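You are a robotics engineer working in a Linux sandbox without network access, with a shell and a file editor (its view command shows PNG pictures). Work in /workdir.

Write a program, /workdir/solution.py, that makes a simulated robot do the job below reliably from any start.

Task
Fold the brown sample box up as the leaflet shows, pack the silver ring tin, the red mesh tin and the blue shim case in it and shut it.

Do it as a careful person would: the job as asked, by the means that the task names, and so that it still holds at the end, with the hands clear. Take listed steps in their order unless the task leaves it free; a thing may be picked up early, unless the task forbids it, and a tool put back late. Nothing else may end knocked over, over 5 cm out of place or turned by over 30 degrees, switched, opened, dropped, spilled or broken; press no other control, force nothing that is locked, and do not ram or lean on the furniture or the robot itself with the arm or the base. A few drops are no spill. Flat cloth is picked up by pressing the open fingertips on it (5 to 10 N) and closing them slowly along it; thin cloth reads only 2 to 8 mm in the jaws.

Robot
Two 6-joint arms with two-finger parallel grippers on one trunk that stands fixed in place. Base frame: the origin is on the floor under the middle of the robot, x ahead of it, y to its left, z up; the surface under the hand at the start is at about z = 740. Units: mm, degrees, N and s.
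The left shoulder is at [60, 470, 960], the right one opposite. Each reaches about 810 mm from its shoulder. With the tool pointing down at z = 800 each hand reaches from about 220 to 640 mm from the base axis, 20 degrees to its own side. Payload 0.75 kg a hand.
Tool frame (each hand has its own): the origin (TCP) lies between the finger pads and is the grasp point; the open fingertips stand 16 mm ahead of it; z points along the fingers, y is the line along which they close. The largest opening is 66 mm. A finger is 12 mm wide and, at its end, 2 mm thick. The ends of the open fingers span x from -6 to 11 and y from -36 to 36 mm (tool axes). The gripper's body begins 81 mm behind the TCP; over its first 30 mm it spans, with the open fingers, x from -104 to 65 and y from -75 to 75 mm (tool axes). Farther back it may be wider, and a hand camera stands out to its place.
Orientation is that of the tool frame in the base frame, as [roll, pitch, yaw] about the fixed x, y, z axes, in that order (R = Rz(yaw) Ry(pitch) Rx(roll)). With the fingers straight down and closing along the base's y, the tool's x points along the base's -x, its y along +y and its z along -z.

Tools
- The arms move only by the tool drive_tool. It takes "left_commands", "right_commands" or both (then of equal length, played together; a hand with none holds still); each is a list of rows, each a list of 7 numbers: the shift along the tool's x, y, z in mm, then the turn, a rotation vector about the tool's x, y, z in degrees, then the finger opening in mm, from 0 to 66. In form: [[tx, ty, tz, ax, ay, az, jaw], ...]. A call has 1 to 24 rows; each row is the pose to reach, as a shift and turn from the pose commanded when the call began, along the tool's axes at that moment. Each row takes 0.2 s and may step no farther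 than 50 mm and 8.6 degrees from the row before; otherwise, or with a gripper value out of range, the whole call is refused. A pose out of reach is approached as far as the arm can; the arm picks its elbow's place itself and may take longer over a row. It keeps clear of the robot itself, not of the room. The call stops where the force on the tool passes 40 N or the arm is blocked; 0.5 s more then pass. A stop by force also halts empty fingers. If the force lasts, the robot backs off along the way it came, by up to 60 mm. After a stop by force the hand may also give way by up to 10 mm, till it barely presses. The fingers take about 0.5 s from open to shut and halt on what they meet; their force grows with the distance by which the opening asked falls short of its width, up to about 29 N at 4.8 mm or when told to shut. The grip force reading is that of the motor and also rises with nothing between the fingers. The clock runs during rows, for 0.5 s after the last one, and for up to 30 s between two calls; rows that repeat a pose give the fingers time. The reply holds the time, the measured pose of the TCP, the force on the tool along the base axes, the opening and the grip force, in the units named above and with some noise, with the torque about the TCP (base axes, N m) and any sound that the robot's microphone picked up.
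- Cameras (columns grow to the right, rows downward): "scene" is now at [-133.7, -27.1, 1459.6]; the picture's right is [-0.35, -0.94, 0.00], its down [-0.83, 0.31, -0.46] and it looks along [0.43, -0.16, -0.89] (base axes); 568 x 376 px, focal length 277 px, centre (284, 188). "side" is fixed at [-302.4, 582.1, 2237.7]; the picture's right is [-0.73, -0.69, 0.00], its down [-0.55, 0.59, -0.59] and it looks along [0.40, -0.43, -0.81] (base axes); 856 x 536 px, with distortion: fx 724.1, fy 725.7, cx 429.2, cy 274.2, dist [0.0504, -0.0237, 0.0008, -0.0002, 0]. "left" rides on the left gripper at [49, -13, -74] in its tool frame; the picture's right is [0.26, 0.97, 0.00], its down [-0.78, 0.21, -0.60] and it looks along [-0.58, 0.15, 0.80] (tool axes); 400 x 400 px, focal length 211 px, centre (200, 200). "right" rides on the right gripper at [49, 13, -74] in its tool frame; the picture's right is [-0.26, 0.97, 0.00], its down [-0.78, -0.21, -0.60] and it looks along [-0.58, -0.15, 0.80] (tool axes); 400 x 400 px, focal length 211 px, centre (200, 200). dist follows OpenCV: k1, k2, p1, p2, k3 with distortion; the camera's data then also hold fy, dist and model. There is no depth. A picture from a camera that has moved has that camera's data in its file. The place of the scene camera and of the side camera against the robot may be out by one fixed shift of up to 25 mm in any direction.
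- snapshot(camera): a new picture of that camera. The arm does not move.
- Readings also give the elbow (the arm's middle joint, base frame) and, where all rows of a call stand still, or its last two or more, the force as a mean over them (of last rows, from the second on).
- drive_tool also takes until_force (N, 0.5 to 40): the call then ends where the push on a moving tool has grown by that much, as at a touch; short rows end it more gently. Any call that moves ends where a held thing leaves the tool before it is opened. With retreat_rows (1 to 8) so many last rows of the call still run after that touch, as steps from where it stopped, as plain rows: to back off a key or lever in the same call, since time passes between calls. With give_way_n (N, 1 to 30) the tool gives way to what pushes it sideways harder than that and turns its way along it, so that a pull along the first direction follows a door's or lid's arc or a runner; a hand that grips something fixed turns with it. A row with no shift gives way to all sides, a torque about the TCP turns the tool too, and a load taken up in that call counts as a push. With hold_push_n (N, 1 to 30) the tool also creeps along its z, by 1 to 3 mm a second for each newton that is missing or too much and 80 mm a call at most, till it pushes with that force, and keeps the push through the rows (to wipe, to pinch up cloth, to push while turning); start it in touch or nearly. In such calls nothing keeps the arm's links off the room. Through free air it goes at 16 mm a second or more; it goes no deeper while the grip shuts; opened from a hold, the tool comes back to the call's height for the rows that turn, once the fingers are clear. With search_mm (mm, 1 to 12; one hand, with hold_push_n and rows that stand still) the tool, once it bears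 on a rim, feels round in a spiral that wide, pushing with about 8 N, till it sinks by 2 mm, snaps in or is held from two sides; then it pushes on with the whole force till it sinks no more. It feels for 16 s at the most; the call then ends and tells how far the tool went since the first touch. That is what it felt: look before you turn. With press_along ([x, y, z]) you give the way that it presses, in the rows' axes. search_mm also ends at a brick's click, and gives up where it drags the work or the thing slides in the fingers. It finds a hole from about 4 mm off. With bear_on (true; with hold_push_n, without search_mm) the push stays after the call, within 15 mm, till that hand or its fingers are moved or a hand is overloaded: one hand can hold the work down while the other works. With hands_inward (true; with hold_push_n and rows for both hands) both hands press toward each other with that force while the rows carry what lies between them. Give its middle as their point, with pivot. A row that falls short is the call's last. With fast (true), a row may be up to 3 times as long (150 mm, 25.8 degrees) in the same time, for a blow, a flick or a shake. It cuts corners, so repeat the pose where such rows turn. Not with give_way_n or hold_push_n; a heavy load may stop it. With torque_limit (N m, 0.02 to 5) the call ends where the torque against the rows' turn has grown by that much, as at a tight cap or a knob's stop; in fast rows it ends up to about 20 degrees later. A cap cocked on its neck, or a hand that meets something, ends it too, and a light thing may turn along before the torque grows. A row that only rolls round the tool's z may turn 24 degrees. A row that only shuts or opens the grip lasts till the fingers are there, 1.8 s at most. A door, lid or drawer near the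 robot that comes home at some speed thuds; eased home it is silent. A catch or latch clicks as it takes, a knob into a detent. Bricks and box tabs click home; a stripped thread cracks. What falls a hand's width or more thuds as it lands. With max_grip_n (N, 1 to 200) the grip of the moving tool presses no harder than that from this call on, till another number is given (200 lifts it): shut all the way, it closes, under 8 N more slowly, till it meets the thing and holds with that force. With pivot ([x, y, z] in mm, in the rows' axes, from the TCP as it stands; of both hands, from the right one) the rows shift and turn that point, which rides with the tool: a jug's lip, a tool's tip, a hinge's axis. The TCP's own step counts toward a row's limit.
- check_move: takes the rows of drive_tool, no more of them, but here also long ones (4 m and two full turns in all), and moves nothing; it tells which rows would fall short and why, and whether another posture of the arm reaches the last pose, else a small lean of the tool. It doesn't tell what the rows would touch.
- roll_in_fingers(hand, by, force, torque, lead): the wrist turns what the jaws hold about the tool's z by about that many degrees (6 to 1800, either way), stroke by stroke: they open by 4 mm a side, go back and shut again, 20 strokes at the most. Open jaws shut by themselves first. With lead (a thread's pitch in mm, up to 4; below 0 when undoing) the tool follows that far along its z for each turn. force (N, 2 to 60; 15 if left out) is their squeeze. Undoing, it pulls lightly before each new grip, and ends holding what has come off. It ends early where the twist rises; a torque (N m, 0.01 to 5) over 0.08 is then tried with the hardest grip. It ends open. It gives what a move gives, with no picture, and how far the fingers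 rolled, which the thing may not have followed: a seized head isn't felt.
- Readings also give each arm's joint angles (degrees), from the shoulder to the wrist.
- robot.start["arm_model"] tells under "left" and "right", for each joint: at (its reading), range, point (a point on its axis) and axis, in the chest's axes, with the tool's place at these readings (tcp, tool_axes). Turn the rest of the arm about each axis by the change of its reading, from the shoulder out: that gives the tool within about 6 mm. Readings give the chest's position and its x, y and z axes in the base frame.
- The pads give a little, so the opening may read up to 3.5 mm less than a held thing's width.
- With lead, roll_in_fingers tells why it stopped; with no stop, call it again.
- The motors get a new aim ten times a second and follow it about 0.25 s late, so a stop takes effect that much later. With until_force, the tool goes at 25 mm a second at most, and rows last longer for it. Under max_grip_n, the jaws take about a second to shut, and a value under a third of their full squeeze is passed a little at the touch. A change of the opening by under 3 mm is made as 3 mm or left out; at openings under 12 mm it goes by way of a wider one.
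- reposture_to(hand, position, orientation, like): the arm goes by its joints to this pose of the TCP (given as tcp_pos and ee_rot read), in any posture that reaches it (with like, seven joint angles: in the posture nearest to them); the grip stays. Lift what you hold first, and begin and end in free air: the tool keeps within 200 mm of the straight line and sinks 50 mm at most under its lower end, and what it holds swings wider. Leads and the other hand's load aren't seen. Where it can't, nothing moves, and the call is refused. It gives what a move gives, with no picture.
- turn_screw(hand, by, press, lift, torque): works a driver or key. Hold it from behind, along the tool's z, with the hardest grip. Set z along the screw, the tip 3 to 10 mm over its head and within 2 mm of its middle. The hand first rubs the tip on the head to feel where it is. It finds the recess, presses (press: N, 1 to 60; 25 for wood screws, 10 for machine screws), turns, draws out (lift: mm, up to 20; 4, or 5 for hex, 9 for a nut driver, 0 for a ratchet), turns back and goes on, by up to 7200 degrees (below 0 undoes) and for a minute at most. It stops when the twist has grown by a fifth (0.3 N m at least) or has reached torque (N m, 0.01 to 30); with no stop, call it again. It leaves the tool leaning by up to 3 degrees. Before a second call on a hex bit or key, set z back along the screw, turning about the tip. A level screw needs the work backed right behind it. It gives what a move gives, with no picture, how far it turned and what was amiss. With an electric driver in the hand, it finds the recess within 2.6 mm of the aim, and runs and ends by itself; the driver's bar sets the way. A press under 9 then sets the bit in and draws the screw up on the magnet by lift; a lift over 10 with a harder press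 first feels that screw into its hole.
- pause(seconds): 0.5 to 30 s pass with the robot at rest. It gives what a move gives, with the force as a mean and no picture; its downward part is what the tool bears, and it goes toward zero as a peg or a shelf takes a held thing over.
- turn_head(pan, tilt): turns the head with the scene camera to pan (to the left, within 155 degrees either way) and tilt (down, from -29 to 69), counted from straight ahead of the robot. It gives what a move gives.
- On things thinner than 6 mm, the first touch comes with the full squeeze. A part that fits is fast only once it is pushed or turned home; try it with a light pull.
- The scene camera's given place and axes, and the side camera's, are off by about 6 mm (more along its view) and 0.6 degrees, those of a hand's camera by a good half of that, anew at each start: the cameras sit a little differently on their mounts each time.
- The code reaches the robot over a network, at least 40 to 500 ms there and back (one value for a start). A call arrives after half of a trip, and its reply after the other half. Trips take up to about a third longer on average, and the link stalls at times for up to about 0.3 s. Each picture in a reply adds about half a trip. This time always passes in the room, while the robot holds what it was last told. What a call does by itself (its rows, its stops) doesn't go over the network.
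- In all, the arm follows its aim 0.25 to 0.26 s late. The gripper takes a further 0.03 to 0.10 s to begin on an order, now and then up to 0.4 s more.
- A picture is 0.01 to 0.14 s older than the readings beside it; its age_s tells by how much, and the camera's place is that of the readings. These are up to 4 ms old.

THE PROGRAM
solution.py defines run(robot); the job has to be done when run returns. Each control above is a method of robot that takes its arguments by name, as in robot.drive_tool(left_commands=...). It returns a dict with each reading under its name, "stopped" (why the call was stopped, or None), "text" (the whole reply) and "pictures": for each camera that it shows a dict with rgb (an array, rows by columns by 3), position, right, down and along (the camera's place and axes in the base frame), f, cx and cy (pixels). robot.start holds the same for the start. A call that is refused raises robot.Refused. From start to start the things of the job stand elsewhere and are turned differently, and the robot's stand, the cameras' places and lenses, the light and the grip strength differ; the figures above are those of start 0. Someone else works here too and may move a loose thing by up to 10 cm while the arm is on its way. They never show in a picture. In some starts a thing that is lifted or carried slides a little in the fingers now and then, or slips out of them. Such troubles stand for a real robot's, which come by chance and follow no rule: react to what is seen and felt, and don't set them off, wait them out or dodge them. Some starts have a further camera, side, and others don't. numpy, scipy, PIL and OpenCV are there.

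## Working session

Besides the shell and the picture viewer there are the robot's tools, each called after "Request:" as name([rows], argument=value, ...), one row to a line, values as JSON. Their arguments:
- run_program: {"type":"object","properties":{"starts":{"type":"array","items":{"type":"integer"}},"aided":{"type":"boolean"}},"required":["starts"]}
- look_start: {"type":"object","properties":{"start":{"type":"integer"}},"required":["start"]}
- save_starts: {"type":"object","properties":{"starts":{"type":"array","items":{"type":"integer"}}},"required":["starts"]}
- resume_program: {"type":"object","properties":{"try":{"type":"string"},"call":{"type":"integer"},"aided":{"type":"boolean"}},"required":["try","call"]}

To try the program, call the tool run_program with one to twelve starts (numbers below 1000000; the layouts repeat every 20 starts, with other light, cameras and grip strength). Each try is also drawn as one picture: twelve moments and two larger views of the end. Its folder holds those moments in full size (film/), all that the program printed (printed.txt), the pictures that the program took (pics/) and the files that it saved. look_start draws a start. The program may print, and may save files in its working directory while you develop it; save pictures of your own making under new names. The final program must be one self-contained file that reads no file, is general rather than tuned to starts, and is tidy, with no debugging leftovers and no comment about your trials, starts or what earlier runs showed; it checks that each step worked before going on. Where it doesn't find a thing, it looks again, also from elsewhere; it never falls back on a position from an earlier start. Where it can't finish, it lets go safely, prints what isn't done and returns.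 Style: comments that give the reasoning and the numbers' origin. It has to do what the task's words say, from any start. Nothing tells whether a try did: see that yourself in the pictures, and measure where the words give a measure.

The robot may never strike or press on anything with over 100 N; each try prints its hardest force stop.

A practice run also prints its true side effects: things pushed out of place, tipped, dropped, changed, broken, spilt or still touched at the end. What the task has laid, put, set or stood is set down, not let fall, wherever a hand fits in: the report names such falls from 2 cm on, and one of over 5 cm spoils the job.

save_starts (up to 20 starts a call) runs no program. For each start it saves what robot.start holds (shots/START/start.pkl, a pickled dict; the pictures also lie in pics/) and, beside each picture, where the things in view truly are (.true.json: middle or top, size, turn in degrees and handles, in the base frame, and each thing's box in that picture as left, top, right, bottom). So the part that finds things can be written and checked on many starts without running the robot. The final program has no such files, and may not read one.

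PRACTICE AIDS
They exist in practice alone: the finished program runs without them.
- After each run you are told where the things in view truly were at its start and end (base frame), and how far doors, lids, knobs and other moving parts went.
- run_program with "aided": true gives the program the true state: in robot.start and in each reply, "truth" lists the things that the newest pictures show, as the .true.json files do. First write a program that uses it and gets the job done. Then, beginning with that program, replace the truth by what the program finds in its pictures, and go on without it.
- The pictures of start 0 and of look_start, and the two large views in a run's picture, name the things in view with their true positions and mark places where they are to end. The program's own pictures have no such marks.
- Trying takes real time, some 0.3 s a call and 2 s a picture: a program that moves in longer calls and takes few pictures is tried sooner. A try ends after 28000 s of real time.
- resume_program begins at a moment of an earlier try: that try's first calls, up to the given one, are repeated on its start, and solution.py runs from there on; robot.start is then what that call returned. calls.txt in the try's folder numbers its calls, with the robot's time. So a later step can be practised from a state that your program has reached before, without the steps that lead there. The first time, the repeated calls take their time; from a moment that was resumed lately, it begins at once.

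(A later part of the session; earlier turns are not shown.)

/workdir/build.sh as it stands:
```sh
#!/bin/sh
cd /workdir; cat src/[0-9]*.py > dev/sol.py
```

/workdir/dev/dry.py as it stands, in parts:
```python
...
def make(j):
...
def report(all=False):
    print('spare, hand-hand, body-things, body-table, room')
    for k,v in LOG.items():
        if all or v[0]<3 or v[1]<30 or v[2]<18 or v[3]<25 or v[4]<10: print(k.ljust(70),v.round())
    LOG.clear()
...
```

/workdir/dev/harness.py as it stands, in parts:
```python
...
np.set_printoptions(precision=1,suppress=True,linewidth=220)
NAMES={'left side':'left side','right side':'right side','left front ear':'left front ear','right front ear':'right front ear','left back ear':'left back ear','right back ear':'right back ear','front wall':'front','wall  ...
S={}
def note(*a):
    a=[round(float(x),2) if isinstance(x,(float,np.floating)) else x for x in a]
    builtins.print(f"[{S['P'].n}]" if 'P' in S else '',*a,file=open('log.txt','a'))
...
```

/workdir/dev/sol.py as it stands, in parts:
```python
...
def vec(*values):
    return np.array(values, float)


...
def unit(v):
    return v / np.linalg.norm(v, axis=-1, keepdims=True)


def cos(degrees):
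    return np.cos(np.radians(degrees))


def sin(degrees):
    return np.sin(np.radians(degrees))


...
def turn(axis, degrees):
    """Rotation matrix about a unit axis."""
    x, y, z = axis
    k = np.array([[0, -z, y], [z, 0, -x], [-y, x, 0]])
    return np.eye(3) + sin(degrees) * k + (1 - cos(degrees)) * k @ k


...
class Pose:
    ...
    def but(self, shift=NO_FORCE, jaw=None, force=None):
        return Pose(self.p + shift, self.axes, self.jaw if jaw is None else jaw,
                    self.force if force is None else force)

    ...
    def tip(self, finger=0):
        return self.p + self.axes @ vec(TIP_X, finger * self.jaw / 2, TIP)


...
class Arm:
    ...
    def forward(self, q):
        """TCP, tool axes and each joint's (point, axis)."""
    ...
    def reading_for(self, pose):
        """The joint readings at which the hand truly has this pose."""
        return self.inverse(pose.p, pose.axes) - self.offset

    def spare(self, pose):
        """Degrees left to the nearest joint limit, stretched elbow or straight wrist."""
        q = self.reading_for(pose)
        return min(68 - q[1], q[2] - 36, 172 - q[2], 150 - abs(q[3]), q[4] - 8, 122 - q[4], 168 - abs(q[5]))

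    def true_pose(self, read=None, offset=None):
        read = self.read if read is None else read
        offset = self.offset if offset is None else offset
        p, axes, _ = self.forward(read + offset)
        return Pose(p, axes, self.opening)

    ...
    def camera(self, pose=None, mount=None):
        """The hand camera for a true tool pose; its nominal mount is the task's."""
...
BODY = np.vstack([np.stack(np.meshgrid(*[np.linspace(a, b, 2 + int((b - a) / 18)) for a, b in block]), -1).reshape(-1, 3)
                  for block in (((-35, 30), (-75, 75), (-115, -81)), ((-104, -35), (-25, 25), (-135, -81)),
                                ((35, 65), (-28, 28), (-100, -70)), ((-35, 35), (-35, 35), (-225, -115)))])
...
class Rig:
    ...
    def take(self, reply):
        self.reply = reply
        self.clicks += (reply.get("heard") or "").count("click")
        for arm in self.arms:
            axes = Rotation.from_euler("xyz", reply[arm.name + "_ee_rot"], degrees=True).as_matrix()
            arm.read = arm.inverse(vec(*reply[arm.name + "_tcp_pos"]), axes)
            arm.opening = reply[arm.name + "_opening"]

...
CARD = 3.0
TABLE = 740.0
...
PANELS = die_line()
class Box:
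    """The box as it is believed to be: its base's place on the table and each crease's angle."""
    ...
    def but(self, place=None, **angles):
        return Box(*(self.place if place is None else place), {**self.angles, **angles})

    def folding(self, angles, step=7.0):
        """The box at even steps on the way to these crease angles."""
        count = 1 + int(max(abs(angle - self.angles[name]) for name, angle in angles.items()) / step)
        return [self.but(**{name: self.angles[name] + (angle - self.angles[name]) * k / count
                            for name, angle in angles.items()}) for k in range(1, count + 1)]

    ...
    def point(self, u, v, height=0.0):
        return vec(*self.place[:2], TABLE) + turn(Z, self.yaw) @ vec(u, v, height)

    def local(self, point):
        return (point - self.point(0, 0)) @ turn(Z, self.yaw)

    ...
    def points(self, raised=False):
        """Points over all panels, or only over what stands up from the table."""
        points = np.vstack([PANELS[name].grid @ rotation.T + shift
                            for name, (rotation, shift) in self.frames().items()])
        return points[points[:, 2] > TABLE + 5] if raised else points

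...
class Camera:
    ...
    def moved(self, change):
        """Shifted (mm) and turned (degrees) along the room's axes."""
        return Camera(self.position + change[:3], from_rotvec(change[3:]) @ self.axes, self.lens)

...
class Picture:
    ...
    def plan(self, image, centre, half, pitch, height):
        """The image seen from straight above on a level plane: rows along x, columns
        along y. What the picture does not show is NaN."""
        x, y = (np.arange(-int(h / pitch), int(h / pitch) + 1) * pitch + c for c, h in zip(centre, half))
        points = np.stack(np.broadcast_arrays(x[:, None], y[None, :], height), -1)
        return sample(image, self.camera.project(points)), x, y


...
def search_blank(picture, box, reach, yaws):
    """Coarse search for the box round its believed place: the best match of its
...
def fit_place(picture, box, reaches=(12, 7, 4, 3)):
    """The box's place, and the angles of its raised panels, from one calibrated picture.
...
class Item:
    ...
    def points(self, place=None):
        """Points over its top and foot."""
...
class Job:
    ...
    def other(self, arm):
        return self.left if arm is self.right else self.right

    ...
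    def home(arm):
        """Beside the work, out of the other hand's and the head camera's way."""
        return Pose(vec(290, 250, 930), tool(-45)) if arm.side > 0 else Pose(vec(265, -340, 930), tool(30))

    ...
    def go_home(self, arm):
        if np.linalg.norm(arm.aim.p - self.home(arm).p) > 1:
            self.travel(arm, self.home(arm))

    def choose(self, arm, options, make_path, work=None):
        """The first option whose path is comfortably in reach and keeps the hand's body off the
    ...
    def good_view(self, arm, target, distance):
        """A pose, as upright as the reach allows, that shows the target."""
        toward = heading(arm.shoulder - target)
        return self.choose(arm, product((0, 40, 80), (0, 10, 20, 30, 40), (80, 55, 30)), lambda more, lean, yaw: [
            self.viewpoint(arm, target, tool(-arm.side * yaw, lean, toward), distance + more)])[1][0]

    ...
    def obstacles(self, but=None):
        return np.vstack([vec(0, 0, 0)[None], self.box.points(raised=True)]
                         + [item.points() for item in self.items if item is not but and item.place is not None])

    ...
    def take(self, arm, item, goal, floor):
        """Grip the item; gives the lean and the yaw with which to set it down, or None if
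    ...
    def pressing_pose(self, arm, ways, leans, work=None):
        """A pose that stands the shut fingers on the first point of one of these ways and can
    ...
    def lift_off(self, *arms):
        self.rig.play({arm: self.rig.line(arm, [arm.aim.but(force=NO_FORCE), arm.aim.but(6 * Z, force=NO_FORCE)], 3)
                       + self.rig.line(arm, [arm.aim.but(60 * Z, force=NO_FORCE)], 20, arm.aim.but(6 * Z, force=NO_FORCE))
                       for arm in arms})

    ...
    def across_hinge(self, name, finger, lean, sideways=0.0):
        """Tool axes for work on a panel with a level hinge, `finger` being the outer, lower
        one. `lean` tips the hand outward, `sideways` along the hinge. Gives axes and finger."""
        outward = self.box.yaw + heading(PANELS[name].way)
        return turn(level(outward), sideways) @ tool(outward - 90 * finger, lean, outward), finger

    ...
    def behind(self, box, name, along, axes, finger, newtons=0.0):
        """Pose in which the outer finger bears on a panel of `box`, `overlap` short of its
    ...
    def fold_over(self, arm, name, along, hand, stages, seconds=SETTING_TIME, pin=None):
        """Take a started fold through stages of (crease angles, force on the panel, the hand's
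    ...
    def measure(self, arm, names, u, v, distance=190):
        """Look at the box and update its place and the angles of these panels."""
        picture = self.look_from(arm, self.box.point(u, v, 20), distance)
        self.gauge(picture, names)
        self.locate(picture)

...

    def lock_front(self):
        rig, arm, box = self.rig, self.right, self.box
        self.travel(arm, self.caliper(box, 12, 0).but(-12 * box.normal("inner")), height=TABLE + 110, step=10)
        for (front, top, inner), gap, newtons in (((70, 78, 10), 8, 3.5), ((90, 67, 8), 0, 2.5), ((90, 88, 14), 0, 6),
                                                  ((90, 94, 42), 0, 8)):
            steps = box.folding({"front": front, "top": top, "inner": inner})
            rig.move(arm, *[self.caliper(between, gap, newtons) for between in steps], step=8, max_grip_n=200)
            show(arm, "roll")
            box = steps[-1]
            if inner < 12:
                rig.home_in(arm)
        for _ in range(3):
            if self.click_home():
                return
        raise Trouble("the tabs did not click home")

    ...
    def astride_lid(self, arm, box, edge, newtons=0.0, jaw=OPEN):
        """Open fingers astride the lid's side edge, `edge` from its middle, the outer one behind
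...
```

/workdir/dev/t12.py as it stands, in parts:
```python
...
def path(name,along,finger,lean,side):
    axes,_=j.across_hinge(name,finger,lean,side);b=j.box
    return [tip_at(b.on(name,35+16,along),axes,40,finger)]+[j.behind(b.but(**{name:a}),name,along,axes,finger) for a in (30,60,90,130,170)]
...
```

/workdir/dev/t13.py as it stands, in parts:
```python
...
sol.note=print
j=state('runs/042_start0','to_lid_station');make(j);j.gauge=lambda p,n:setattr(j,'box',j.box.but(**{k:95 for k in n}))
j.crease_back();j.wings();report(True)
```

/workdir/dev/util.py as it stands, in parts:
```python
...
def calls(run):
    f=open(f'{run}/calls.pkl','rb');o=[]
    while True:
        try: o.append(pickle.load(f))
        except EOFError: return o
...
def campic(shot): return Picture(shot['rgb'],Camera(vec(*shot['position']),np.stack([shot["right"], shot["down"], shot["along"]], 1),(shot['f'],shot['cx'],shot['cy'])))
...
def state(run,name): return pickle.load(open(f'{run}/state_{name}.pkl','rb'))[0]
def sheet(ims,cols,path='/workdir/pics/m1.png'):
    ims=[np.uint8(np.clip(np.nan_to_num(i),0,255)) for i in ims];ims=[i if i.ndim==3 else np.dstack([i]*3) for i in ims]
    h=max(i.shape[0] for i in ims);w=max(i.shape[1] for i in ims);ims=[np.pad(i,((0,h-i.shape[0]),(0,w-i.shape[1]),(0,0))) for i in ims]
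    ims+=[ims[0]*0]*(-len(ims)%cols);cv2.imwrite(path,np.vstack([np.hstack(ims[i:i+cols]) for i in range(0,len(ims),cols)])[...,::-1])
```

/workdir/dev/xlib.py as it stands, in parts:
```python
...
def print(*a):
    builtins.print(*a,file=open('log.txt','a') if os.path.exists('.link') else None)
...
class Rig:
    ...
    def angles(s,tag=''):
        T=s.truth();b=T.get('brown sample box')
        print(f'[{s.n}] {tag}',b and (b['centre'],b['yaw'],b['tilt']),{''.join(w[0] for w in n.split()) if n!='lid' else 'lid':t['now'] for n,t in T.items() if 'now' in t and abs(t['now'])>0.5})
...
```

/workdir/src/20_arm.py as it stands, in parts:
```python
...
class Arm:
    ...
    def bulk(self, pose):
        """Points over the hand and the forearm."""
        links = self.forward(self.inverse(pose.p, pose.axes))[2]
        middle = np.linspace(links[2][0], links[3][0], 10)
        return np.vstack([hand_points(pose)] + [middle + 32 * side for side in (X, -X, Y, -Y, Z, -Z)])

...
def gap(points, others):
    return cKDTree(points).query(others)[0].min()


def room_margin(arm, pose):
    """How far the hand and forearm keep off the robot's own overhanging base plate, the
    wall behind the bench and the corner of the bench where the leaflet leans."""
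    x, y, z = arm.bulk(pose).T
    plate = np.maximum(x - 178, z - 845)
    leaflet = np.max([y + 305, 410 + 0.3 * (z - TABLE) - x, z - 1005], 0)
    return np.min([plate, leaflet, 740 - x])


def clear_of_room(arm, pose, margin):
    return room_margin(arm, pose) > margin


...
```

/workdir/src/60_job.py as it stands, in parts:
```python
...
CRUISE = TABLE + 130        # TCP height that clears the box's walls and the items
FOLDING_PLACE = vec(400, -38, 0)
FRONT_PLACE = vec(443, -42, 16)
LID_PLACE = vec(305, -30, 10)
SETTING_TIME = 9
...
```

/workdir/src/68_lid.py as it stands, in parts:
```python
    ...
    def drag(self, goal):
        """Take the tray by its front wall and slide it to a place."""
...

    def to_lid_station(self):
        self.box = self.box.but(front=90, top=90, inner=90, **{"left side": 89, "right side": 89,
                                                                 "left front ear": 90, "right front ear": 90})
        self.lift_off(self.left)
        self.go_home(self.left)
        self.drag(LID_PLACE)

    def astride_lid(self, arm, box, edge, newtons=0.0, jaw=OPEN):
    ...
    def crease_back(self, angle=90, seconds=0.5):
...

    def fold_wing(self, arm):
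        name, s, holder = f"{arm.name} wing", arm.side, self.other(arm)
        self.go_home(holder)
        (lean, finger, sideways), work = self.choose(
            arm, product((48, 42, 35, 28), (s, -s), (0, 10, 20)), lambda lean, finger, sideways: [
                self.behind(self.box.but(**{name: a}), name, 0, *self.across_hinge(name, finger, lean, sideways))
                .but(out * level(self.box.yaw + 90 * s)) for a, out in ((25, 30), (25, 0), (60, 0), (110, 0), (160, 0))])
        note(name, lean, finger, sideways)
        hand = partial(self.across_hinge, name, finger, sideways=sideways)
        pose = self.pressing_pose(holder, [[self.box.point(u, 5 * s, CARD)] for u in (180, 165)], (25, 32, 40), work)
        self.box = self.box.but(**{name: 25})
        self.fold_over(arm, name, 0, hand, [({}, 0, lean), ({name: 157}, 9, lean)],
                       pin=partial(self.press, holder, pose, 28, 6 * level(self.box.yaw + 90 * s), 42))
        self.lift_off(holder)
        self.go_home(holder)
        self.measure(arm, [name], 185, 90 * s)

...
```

```bash
cd /workdir && tail -4 runs/049_start0/calls.txt | cut -c1-300; cat > /tmp/a.py <<'E'
import sys;sys.path.insert(0,'/workdir/dev')
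from util import *
j=state('runs/049_start0','crease_back')
for n,name,arms,reply,T in calls('runs/049_start0')[-4:]:
    j.rig.take(reply)
    for a,v in zip(j.rig.arms,arms):
        print(n,a.name,j.box.local(a.true_pose().tip(1)),j.box.local(v[4].tip(1)),a.read,reply[a.name+'_wrist_force'],reply[a.name+'_opening'],reply['time_s'])
print(reply['stopped'])
E
python3 /tmp/a.py
```

```text
337 995.5 s drive_tool
338 997.8 s drive_tool
339 1003.4 s drive_tool
340 1007.1 s drive_tool
337 left [191.19 141.97  16.21] [196.26 149.07  16.47] [-27.03  40.06 100.98 -80.01  38.03  38.82] [7.5, -6.5, -3.4] 50.1 995.5
337 right [-72.53 -15.51  24.01] [-65.7 -15.   26. ] [ 65.93  35.48  93.55   1.88  53.89 -32.17] [-1.5, -4.3, 3.3] 8.7 995.5
338 left [190.65 142.81  16.7 ] [196.26 149.07  16.47] [-26.92  39.92 101.22 -80.13  38.2   39.12] [6.4, -7.6, -2.9] 50.1 997.8
338 right [-86.63 -15.62  64.09] [-85.7 -15.   66. ] [ 65.68  30.78  92.87   2.12  58.76 -32.54] [-0.3, 1.0, -5.1] 39.8 997.8
339 left [190.72 143.31  17.2 ] [196.26 149.07  16.47] [-26.88  39.8  101.35 -80.18  38.16  39.11] [5.3, -6.4, -2.8] 50.1 1003.4
339 right [-106.07 -268.25  175.38] [-105.61 -268.26  174.  ] [ 31.64 -16.03 132.23   1.83  66.2    3.39] [2.9, 3.3, 0.5] 65.7 1003.4
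340 left [184.68 135.21  18.62] [185.   141.5    7.58] [-27.7   40.04 101.87 -82.72  37.37  35.39] [-0.9, 0.0, 0.2] 40.0 1007.1
340 right [-106.86 -269.09  175.17] [-105.61 -268.26  174.  ] [ 31.52 -16.07 132.31   1.84  66.36   3.28] [-0.4, -0.9, -0.6] 65.7 1007.1
stopped in row 13 (left hand): the force on the tool passed its limit at 40 N (the readings are from after the stop); the commanded pose is now the measured one
```

View /workdir/runs/049_start0/film.png

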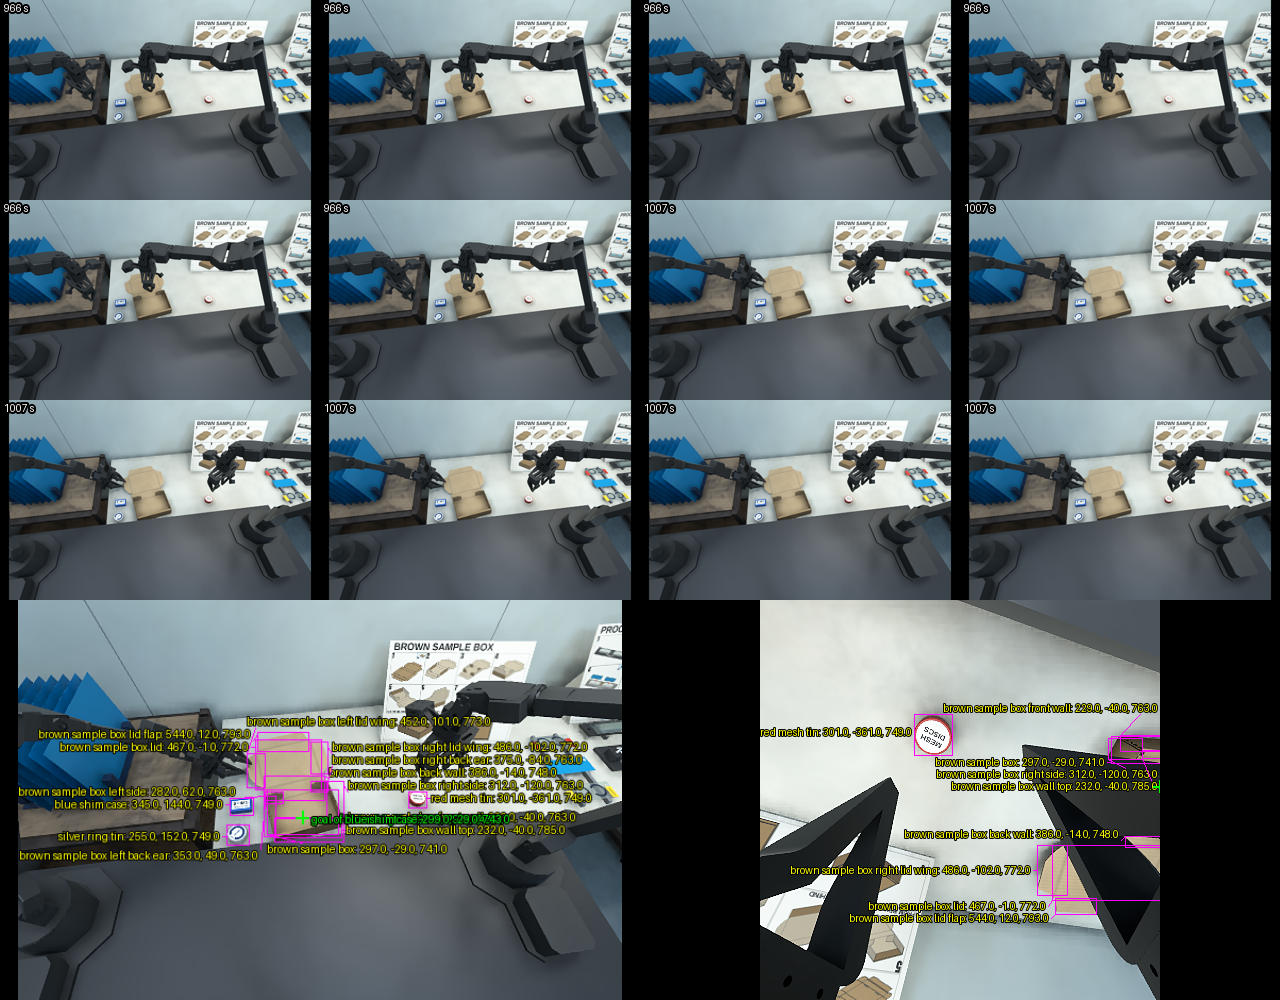

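```bash
cd /workdir && ls shots/0/pics shots/1/pics; cat > /tmp/a.py <<'E'
import sys;sys.path.insert(0,'/workdir/dev')
from util import *
ims=[]
for k in range(20):
    s=pickle.load(open(f'shots/{k}/start.pkl','rb'));im=np.asarray(s['pictures']['scene']['rgb'])
    ims.append(im[20:280,0:310])
sheet(ims,5)
E
python3 /tmp/a.py
```

```text
shots/0/pics:
000_left.json
000_left.png
000_left.true.json
000_right.json
000_right.png
000_right.true.json
000_scene.json
000_scene.png
000_scene.true.json
000_side.json
000_side.png
000_side.true.json

shots/1/pics:
000_left.json
000_left.png
000_left.true.json
000_right.json
000_right.png
000_right.true.json
000_scene.json
000_scene.png
000_scene.true.json
000_side.json
000_side.png
000_side.true.json
```

View /workdir/pics/m1.png

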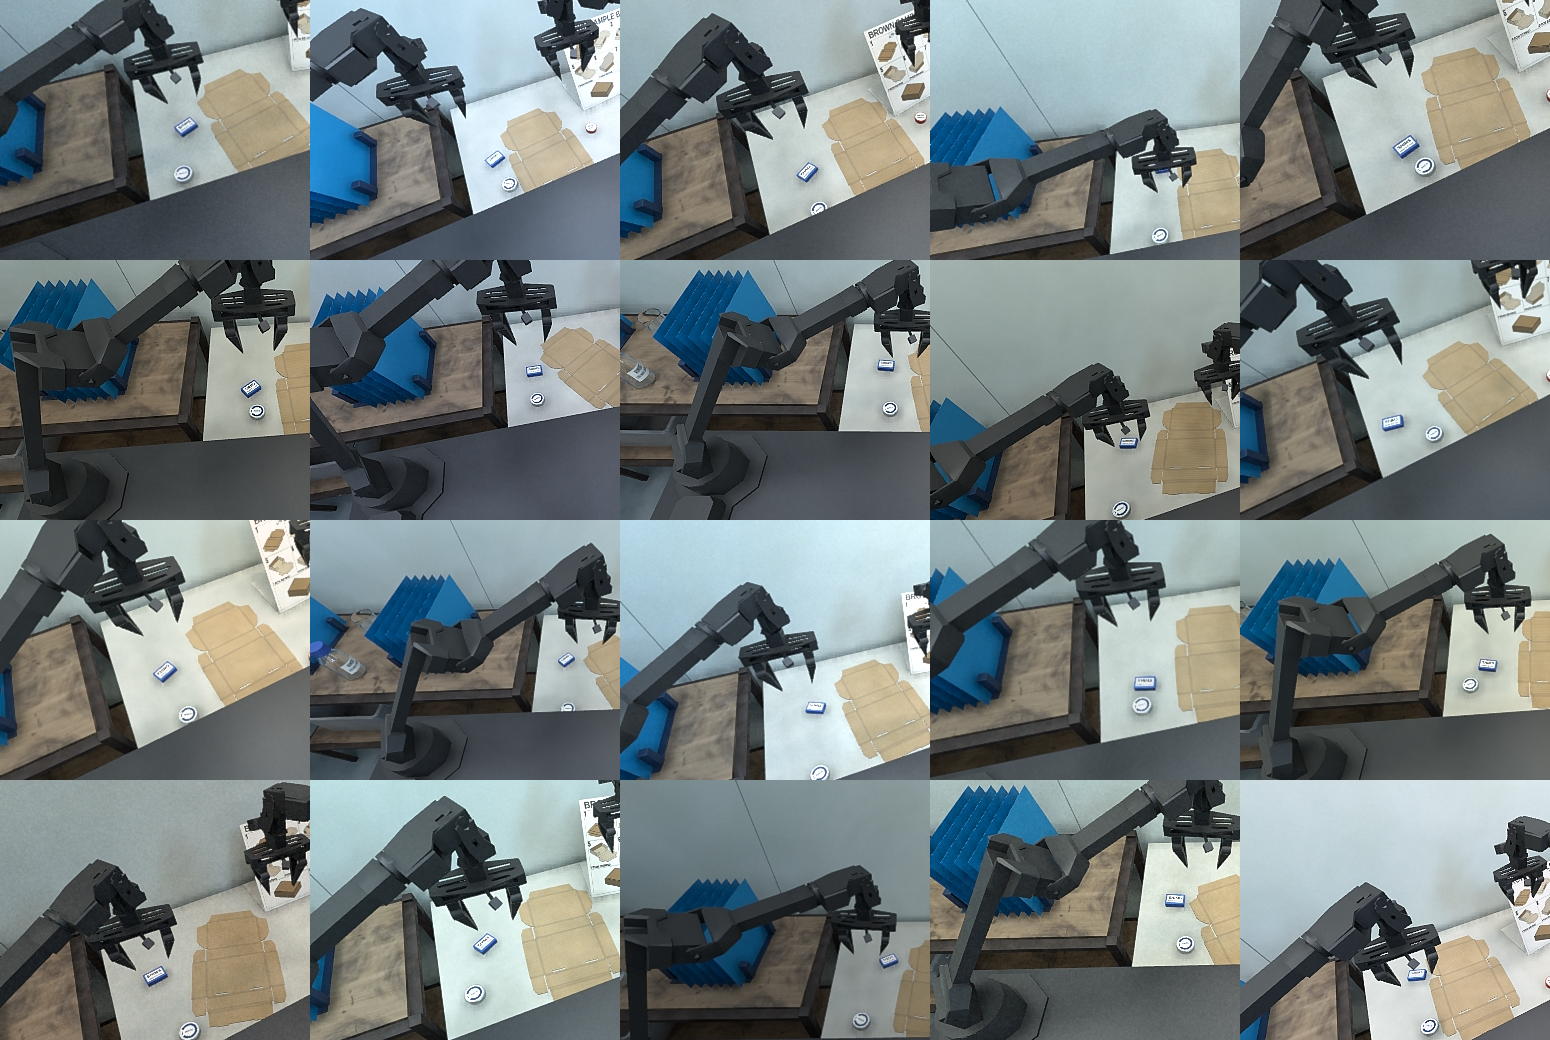

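```bash
cd /workdir && cat > /tmp/a.py <<'E'
import sys;sys.path.insert(0,'/workdir/dev')
from util import *
s=pickle.load(open(f'shots/0/start.pkl','rb'));a=np.asarray(s['pictures']['scene']['rgb']);b=np.asarray(s['pictures']['side']['rgb'])
g=lambda im:255*(im/255.)**0.6
sheet([cv2.resize(g(a[60:260,40:240]),None,fx=3.5,fy=3.5,interpolation=cv2.INTER_CUBIC),g(b)],2)
E
python3 /tmp/a.py
```

```text
(no output)
```

View /workdir/pics/m1.png

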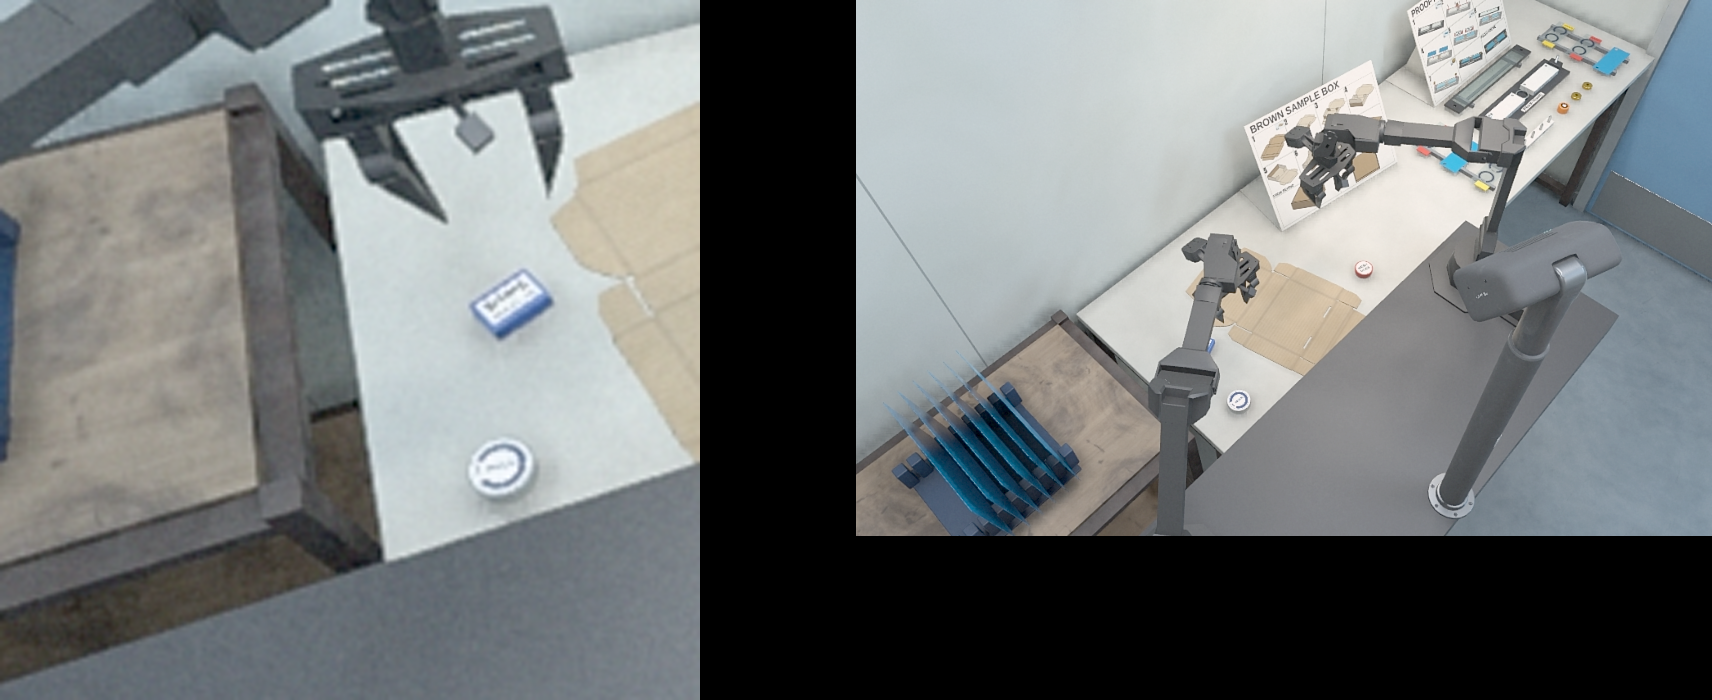

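```bash
cd /workdir && cat > /tmp/a.py <<'E'
import sys;sys.path.insert(0,'/workdir/dev')
from util import *
s=pickle.load(open(f'shots/0/start.pkl','rb'))
A=campic(s['pictures']['scene']).camera;B=campic(s['pictures']['side']).camera
def ray(c,px): return c.position,unit(c.axes@vec((px[0]-c.lens[1])/c.lens[0],(px[1]-c.lens[2])/c.lens[0],1))
def tri(*rays):
    M=sum(np.eye(3)-np.outer(d,d) for p,d in rays);b=sum((np.eye(3)-np.outer(d,d))@p for p,d in rays);x=np.linalg.solve(M,b)
    return x,[np.linalg.norm(np.cross(x-p,d)) for p,d in rays]
x,e=tri(ray(A,(40+255/3.5,60+84/3.5)),ray(B,(205.5,310)));print(x,e)
def at(c,px,z): p,d=ray(c,px);return p+d*(z-p[2])/d[2]
for z in (780,800,820): print(z,at(A,(40+298/3.5,60+478/3.5),z),at(A,(40+275/3.5,60+200/3.5),z),at(A,(40+255/3.5,60+84/3.5),z))
print('table',at(A,(40+385/3.5,60+560/3.5),740),at(A,(40+330/3.5,60+180/3.5),740),at(B,(221,316),740))
j=state('runs/049_start0','crease_back');n,name,arms,reply,T=calls('runs/049_start0')[-1];j.rig.take(reply)
p=j.left.true_pose();b=p.p+BODY@p.axes.T;k=np.argsort(b[:,2]-0.3*b[:,1])[:12];print(b[k].round(),BODY[k].round())
print([q.round() for q,_ in j.left.forward(j.left.read+j.left.offset)[2]])
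# table's left edge in each layout
for k in range(20):
    s=pickle.load(open(f'shots/{k}/start.pkl','rb'));P=campic(s['pictures']['scene'])
    im,x,y=P.plan(P.light,(430,220),(200,100),2,740);o=[]
    for r in (slice(20,60),slice(130,190)):
        g=im[r,:-2]-im[r,2:];o.append(round(np.median(y[1:-1][np.nan_to_num(g).argmax(1)])))
    print(k,o,end='; ')
E
python3 /tmp/a.py
```

```text
[736.26 254.28 805.92] [np.float64(9.9900453755696), np.float64(9.990045375569506)]
780 [325.69 264.51 780.  ] [623.82 256.5  780.  ] [784.76 261.88 780.  ]
800 [312.17 255.93 800.  ] [601.53 248.15 800.  ] [757.73 253.38 800.  ]
820 [298.65 247.34 820.  ] [579.24 239.81 820.  ] [730.7  244.87 820.  ]
table [254.65 224.26 740.  ] [676.09 220.39 740.  ] [731.58 231.04 740.  ]
[[482. 248. 782.]
 [466. 246. 781.]
 [450. 243. 781.]
 [434. 240. 781.]
 [418. 237. 781.]
 [480. 261. 793.]
 [464. 258. 793.]
 [447. 255. 792.]
 [431. 253. 792.]
 [415. 250. 792.]
 [477. 273. 804.]
 [461. 271. 804.]] [[ -35.   75.  -81.]
 [ -19.   75.  -81.]
 [  -2.   75.  -81.]
 [  14.   75.  -81.]
 [  30.   75.  -81.]
 [ -35.   75.  -98.]
 [ -19.   75.  -98.]
 [  -2.   75.  -98.]
 [  14.   75.  -98.]
 [  30.   75.  -98.]
 [ -35.   75. -115.]
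 [ -19.   75. -115.]]
[array([ 60., 470., 960.]), array([ 60., 470., 960.]), array([ 273.,  364., 1152.]), array([439., 282., 916.]), array([439., 282., 916.]), array([439., 282., 916.])]
0 [224, 222]; 1 [236, 236]; 2 [214, 210]; 3 [244, 246]; 4 [224, 226]; 5 [220, 218]; 6 [228, 230]; 7 [220, 220]; 8 [236, 236]; 9 [226, 224]; 10 [217, 220]; 11 [208, 206]; 12 [238, 236]; 13 [202, 200]; 14 [218, 216]; 15 [160, 158]; 16 [224, 224]; 17 [236, 236]; 18 [220, 216]; 19 [230, 232]; 
```

```bash
cd /workdir
cat > /tmp/a.py <<'E'
import sys;sys.path.insert(0,'/workdir/dev')
from util import *
ims=[]
for k in range(20):
    s=pickle.load(open(f'shots/{k}/start.pkl','rb'));P=campic(s['pictures']['scene'])
    T=json.load(open(f'shots/{k}/pics/000_scene.true.json'));T=T if isinstance(T,list) else T.get('things',T)
    b=[t for t in T if t['name']=='brown sample box'][0];yaw=b['yaw']+90;box=Box(b['centre'][0]+4*cos(yaw),b['centre'][1]+4*sin(yaw),yaw)
    pl,m=search_blank(P,box,40,yaw+np.arange(-3,3.1,1));f,share,n=fit_place(P,box.but(pl),(5,3,3))
    d=box.place-f.place;P.camera=P.camera.moved(np.r_[d[:2],0,0,0,0])
    im=np.dstack([P.plan(P.rgb[...,c],(480,-100),(280,400),2.,740)[0] for c in range(3)]);_,x,y=P.plan(P.light,(480,-100),(280,400),2.,740)
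    L=im.mean(2);g=np.nan_to_num(L[:,:-2]-L[:,2:]);g[:,y[1:-1]<185]=0
    o=[round(np.median(y[1:-1][g[r].argmax(1)])) for r in (slice(20,80),slice(150,220))]
    print(k,d.round(1),round(share,2),o)
    im=np.nan_to_num(im);im=255*(im/np.percentile(im,97))
    im=im[:,:190];im[np.abs(x-400).argmin()]=(255,0,0);im[np.abs(x-500).argmin()]=(255,0,0);im[:,np.abs(y+300).argmin()]=(255,0,0);im[:,np.abs(y+400).argmin()]=(255,0,0)
    ims.append(cv2.resize(im[60:230][::-1,::-1].copy(),None,fx=1.5,fy=1.5))
sheet(ims,5)
E
python3 /tmp/a.py
```

```text
0 [-24.6   1.8   0.8] 0.92 [226, 224]
1 [-14.   -8.    0.2] 0.74 [228, 228]
2 [-15.2  12.    1.3] 0.8 [226, 222]
3 [  1.2 -16.8  -0.8] 0.75 [226, 230]
4 [ 7.6 -5.6 -0.4] 0.9 [219, 220]
5 [-10.2   9.1   0.8] 0.86 [230, 228]
6 [-13.2   0.5  -0.3] 0.95 [228, 230]
7 [-20.1   9.6  -0.3] 0.83 [230, 230]
8 [-16.5 -11.   -0.8] 0.97 [226, 228]
9 [-18.9   6.1  -0.3] 0.94 [232, 232]
10 [-2.5  6.5 -0.8] 0.77 [224, 226]
11 [12.5 18.2 -0.6] 0.81 [226, 224]
12 [ 12.  -12.5   0.7] 1.0 [226, 222]
13 [12.  19.3  0.8] 0.96 [221, 218]
14 [-6.9  8.   0.3] 0.98 [226, 226]
15 [-0.7 14.9  0.1] 0.98 [206, 266]
16 [ 3.5  2.6 -0.3] 0.93 [226, 227]
17 [ -7.6 -11.8  -0.1] 0.95 [226, 224]
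18 [-12.3  10.7   0.1] 0.79 [230, 228]
19 [13.  -6.8 -0.3] 0.96 [224, 226]
```

View /workdir/pics/m1.png

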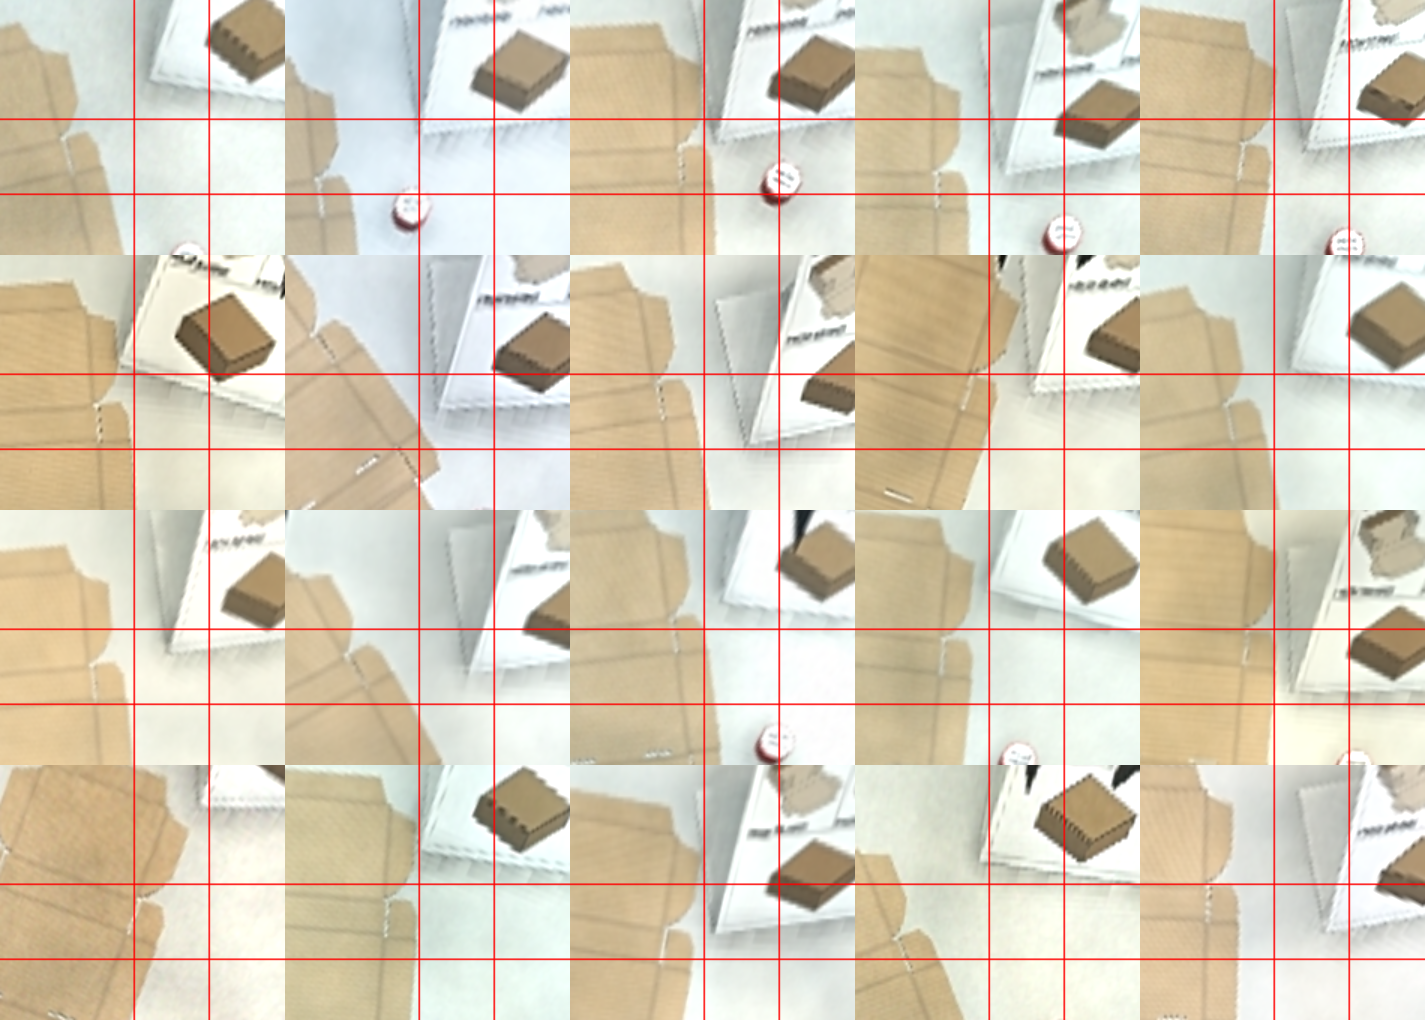

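```bash
cd /workdir
python3 - <<'E'
s=open('src/20_arm.py').read()
a=s.index('def room_margin');b=s.index('def clear_of_room')
s=s[:a]+'''def room_margin(arm, pose):
    """How far the hand and forearm keep off the robot's own overhanging base plate, the
    higher cart at the bench's left end, the wall, and the corner where the leaflet leans."""
    x, y, z = arm.bulk(pose).T
    plate = np.maximum(x - 178, z - 845)
    cart = np.max([243 - y, z - 815, 285 - x], 0)
    foot = x - 0.3 * (z - TABLE)
    leaflet = np.max([y + 290, 0.9 * (y + 540 - 0.5 * foot), 405 - foot, z - 1005], 0)
    return np.min([plate, cart, leaflet, 740 - x])


'''+s[b:]
open('src/20_arm.py','w').write(s)
s=open('src/68_lid.py').read()
a=s.index('    def fold_wing(')
s=s[:a]+'''    def plan_tab(self, arm, name, alongs, spots):
        """How the hand is to fold a wing or the flap, and where the other one pins the lid."""
        outward = turn(Z, self.box.yaw) @ PANELS[name].way
        (along, sideways, lean, finger), work = self.choose(
            arm, product(alongs, (0, -12, 12, -24, 24), (48, 42, 36), (1, -1)), lambda along, sideways, lean, finger: [
                self.behind(self.box.but(**{name: a}), name, along, *self.across_hinge(name, finger, lean, sideways))
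                .but(out * outward) for a, out in ((25, 30), (25, 0), (60, 0), (110, 0), (160, 0))])
        note(name, along, sideways, lean, finger)
        pose = self.pressing_pose(self.other(arm), [[self.box.point(*spot, CARD)] for spot in spots], (25, 32, 40), work)
        return along, partial(self.across_hinge, name, finger, sideways=sideways), lean, pose

    def fold_tab(self, arm, name, angle, alongs, spots):
        holder = self.other(arm)
        self.go_home(holder)
        along, hand, lean, pose = self.plan_tab(arm, name, alongs, spots)
        self.box = self.box.but(**{name: 25})
        self.fold_over(arm, name, along, hand, [({}, 0, lean), ({name: angle}, 9, lean)],
                       pin=partial(self.press, holder, pose, 28, 6 * turn(Z, self.box.yaw) @ PANELS[name].way, 45))
        self.lift_off(holder)
        self.go_home(holder)
        self.measure(arm, [name], *PANELS[name].hinge[:2])

    def fold_wing(self, arm):
        self.fold_tab(arm, f"{arm.name} wing", 157, (0,), ((180, 5 * arm.side), (165, 5 * arm.side)))

    def fold_flap(self):
        self.fold_tab(self.left, "flap", 157, (30, 10), ((185, -30), (175, -35)))
'''
open('src/68_lid.py','w').write(s)
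E
./build.sh; cat > dev/t15.py <<'E'
from dry import *
j=state('runs/042_start0','to_lid_station');make(j)
j.mesh.place=vec(290,-370,0)
out=[]
def nt(*a):
    out.append(('!%.0f'%a[2] if a[0]=='choose' else str(a[1:]).replace(' ','')))
sol.note=nt
for a in j.rig.arms: a.aim=j.home(a)
def tryit(f):
    out.clear()
    try: f();return ' '.join(out)
    except Trouble as e: return 'NO'
b0=j.box
for pl in [(x,y,w) for w in (35,45,55) for x in (315,340) for y in (-130,-160)]:
    j.box=b0.but(pl)
    r=[tryit(lambda:j.plan_tab(j.left,'left wing',(0,),((180,5),(165,5))))]
    j.box=j.box.but(**{'left wing':95})
    r.append(tryit(lambda:j.plan_tab(j.left,'flap',(30,10),((185,-30),(175,-35)))))
    P=j.box.points();print(pl,r,P[:,0].min().round(),gap(P,j.mesh.points()).round(),gap(P,j.case.points()).round())
for pl in [(x,y,w) for w in (-10,0,10) for x in (300,320) for y in (-10,20)]:
    j.box=b0.but(pl,**{'left wing':95,'flap':95})
    r=[tryit(lambda:j.plan_tab(j.right,'right wing',(0,),((180,-5),(165,-5))))]
    P=j.box.points();print(pl,r,P[:,0].min().round(),gap(P,j.ring.points()).round(),gap(P,j.case.points()).round())
E
time python3 dev/t15.py
```

```text
(315, -130, 35) ['(0,12,36,1)', 'NO'] 205.0 103.0 85.0
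(315, -160, 35) ['(0,12,36,1)', 'NO'] 205.0 74.0 110.0
(340, -130, 35) ['(0,12,36,1)', 'NO'] 230.0 110.0 100.0
(340, -160, 35) ['(0,12,42,1)', 'NO'] 230.0 82.0 124.0
(315, -130, 45) ['(0,-12,36,-1) !10', '(30,-12,36,1)'] 201.0 110.0 51.0
(315, -160, 45) ['(0,-12,36,-1) !10', '(30,-24,42,1)'] 201.0 81.0 72.0
(340, -130, 45) ['(0,-12,36,-1) !10', '(30,-24,42,1)'] 226.0 119.0 69.0
(340, -160, 45) ['(0,-12,36,-1) !9', '(30,-24,36,1)'] 226.0 94.0 90.0
(315, -130, 55) ['!11 (0,0,42,1) !10', '(10,0,36,1) !3'] 199.0 121.0 13.0
(315, -160, 55) ['!11 (0,0,42,1) !10', '(30,0,48,1)'] 199.0 95.0 33.0
(340, -130, 55) ['(0,0,42,1) !10', '(10,0,36,1) !3'] 224.0 133.0 33.0
(340, -160, 55) ['(0,0,42,1) !10', '(30,0,42,-1) !11'] 224.0 109.0 51.0
(300, -10, -10) ['(0,12,42,1)'] 216.0 32.0 37.0
(300, 20, -10) ['(0,0,36,-1) !12'] 216.0 3.0 7.0
(320, -10, -10) ['!12 (0,24,42,-1)'] 236.0 32.0 33.0
(320, 20, -10) ['(0,0,36,-1) !12'] 236.0 4.0 4.0
(300, -10, 0) ['(0,12,36,-1) !11'] 231.0 43.0 33.0
(300, 20, 0) ['(0,0,42,-1)'] 231.0 13.0 3.0
(320, -10, 0) ['(0,12,36,-1) !10'] 251.0 42.0 34.0
(320, 20, 0) ['(0,0,36,-1)'] 251.0 13.0 4.0
(300, -10, 10) ['(0,0,36,-1)'] 216.0 48.0 21.0
(300, 20, 10) ['(0,0,48,-1)'] 216.0 18.0 1.0
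(320, -10, 10) ['(0,0,36,-1)'] 236.0 51.0 24.0
(320, 20, 10) ['(0,12,48,-1)'] 236.0 22.0 1.0
real	0m13.388s
user	0m13.023s
sys	0m0.094s
```

```bash
cd /workdir && python3 - <<'E'
s=open('src/60_job.py').read()
s=s.replace("LID_PLACE = vec(305, -30, 10)","FLAP_PLACE = vec(330, -165, 55)\nLID_PLACE = vec(300, -10, 10)")
s=s.replace("FOLDING_PLACE = vec(400, -38, 0)","FOLDING_PLACE = vec(395, -56, 0)")
open('src/60_job.py','w').write(s)
s=open('src/68_lid.py').read()
s=s.replace("        self.drag(LID_PLACE)\n","        self.drag(FLAP_PLACE)\n")
open('src/68_lid.py','w').write(s)
E
./build.sh; cat > dev/t13.py <<'E'
from dry import *
sol.note=print
j=state('runs/042_start0','lock_front');make(j);j.gauge=lambda p,n:setattr(j,'box',j.box.but(**{k:95 for k in n}))
j.to_lid_station();j.crease_back();j.fold_wing(j.left);j.fold_flap();j.drag(LID_PLACE);j.fold_wing(j.right);report()
E
python3 dev/t13.py
```

```text
left wing 0 0 42 1
choose pressing_pose 9.938448362950378 [32, 50, -135]
flap 30 0 48 -1
right wing 0 0 36 -1
spare, hand-hand, body-things, body-table, room
 r                                                                     [ 17.  72.  68. 106.   0.]
 l                                                                     [-13.  39.   6.  22.  10.]
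fold_tab:left wing>measure>look_from l                                 [-12. 196.  72.  90.  30.]
```

```bash
cd /workdir && cat > dev/t14.py <<'E'
from dry import *
j=state('runs/042_start0','to_lid_station');make(j)
arm=j.left;box=j.box=j.box.but(FLAP_PLACE)
for b in [box.but(back=6)]+box.but(back=6).folding({"back":90,"lid":7},12):
    p=j.astride_lid(arm,b,121.7);print(round(b.angles['back']),arm.reading_for(p).round(),round(arm.spare(p)),box.local(p.tip()).round(),gap(p.p+BODY@p.axes.T,j.obstacles()).round())
p=j.behind(box.but(**{'left wing':70}),'left wing',0,*j.across_hinge('left wing',1,42));print(arm.reading_for(p))
p=j.good_view(arm,box.point(185,87,20),190);print(arm.reading_for(p))
E
python3 dev/t14.py
```

```text
6 [-63.  36. 113. 127.  24. 128.] 16 [194.  87.  27.] 21.0
16 [-64.  32. 113. 117.  22. 146.] 14 [185.  88.  50.] 43.0
27 [-66.  30. 111. 105.  22. 166.] 2 [170.  89.  72.] 65.0
38 [ -68.   28.  109.   94.   23. -173.] -5 [152.  90.  91.] 85.0
48 [ -71.   27.  106.   84.   25. -154.] 14 [130.  93. 106.] 105.0
58 [ -74.   28.  103.   77.   28. -136.] 20 [105.  97. 116.] 123.0
69 [ -78.   29.   99.   72.   31. -119.] 23 [ 78. 101. 120.] 142.0
80 [ -81.   31.   95.   69.   34. -103.] 26 [ 52. 107. 120.] 147.0
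90 [-83.  34.  91.  68.  37. -87.] 29 [ 28. 113. 114.] 148.0
[-62.5  34.4 108.1  97.1  17.2 154.1]
choose good_view 0 []Traceback (most recent call last):
  File "/workdir/dev/t14.py", line 7, in <module>
    p=j.good_view(arm,box.point(185,87,20),190);print(arm.reading_for(p))
  File "/workdir/dev/sol.py", line 991, in good_view
    return self.choose(arm, product((0, 40, 80), (0, 10, 20, 30, 40), (80, 55, 30)), lambda more, lean, yaw: [
           ~~~~~~~~~~~^^^^^^^^^^^^^^^^^^^^^^^^^^^^^^^^^^^^^^^^^^^^^^^^^^^^^^^^^^^^^^^^^^^^^^^^^^^^^^^^^^^^^^^^
        self.viewpoint(arm, target, tool(-arm.side * yaw, lean, toward), distance + more)])[1][0]
        ^^^^^^^^^^^^^^^^^^^^^^^^^^^^^^^^^^^^^^^^^^^^^^^^^^^^^^^^^^^^^^^^^^^^^^^^^^^^^^^^^^^
  File "/workdir/dev/sol.py", line 921, in choose
    raise Trouble(f"the {arm.name} hand has no room to work")
sol.Trouble: the left hand has no room to work
```

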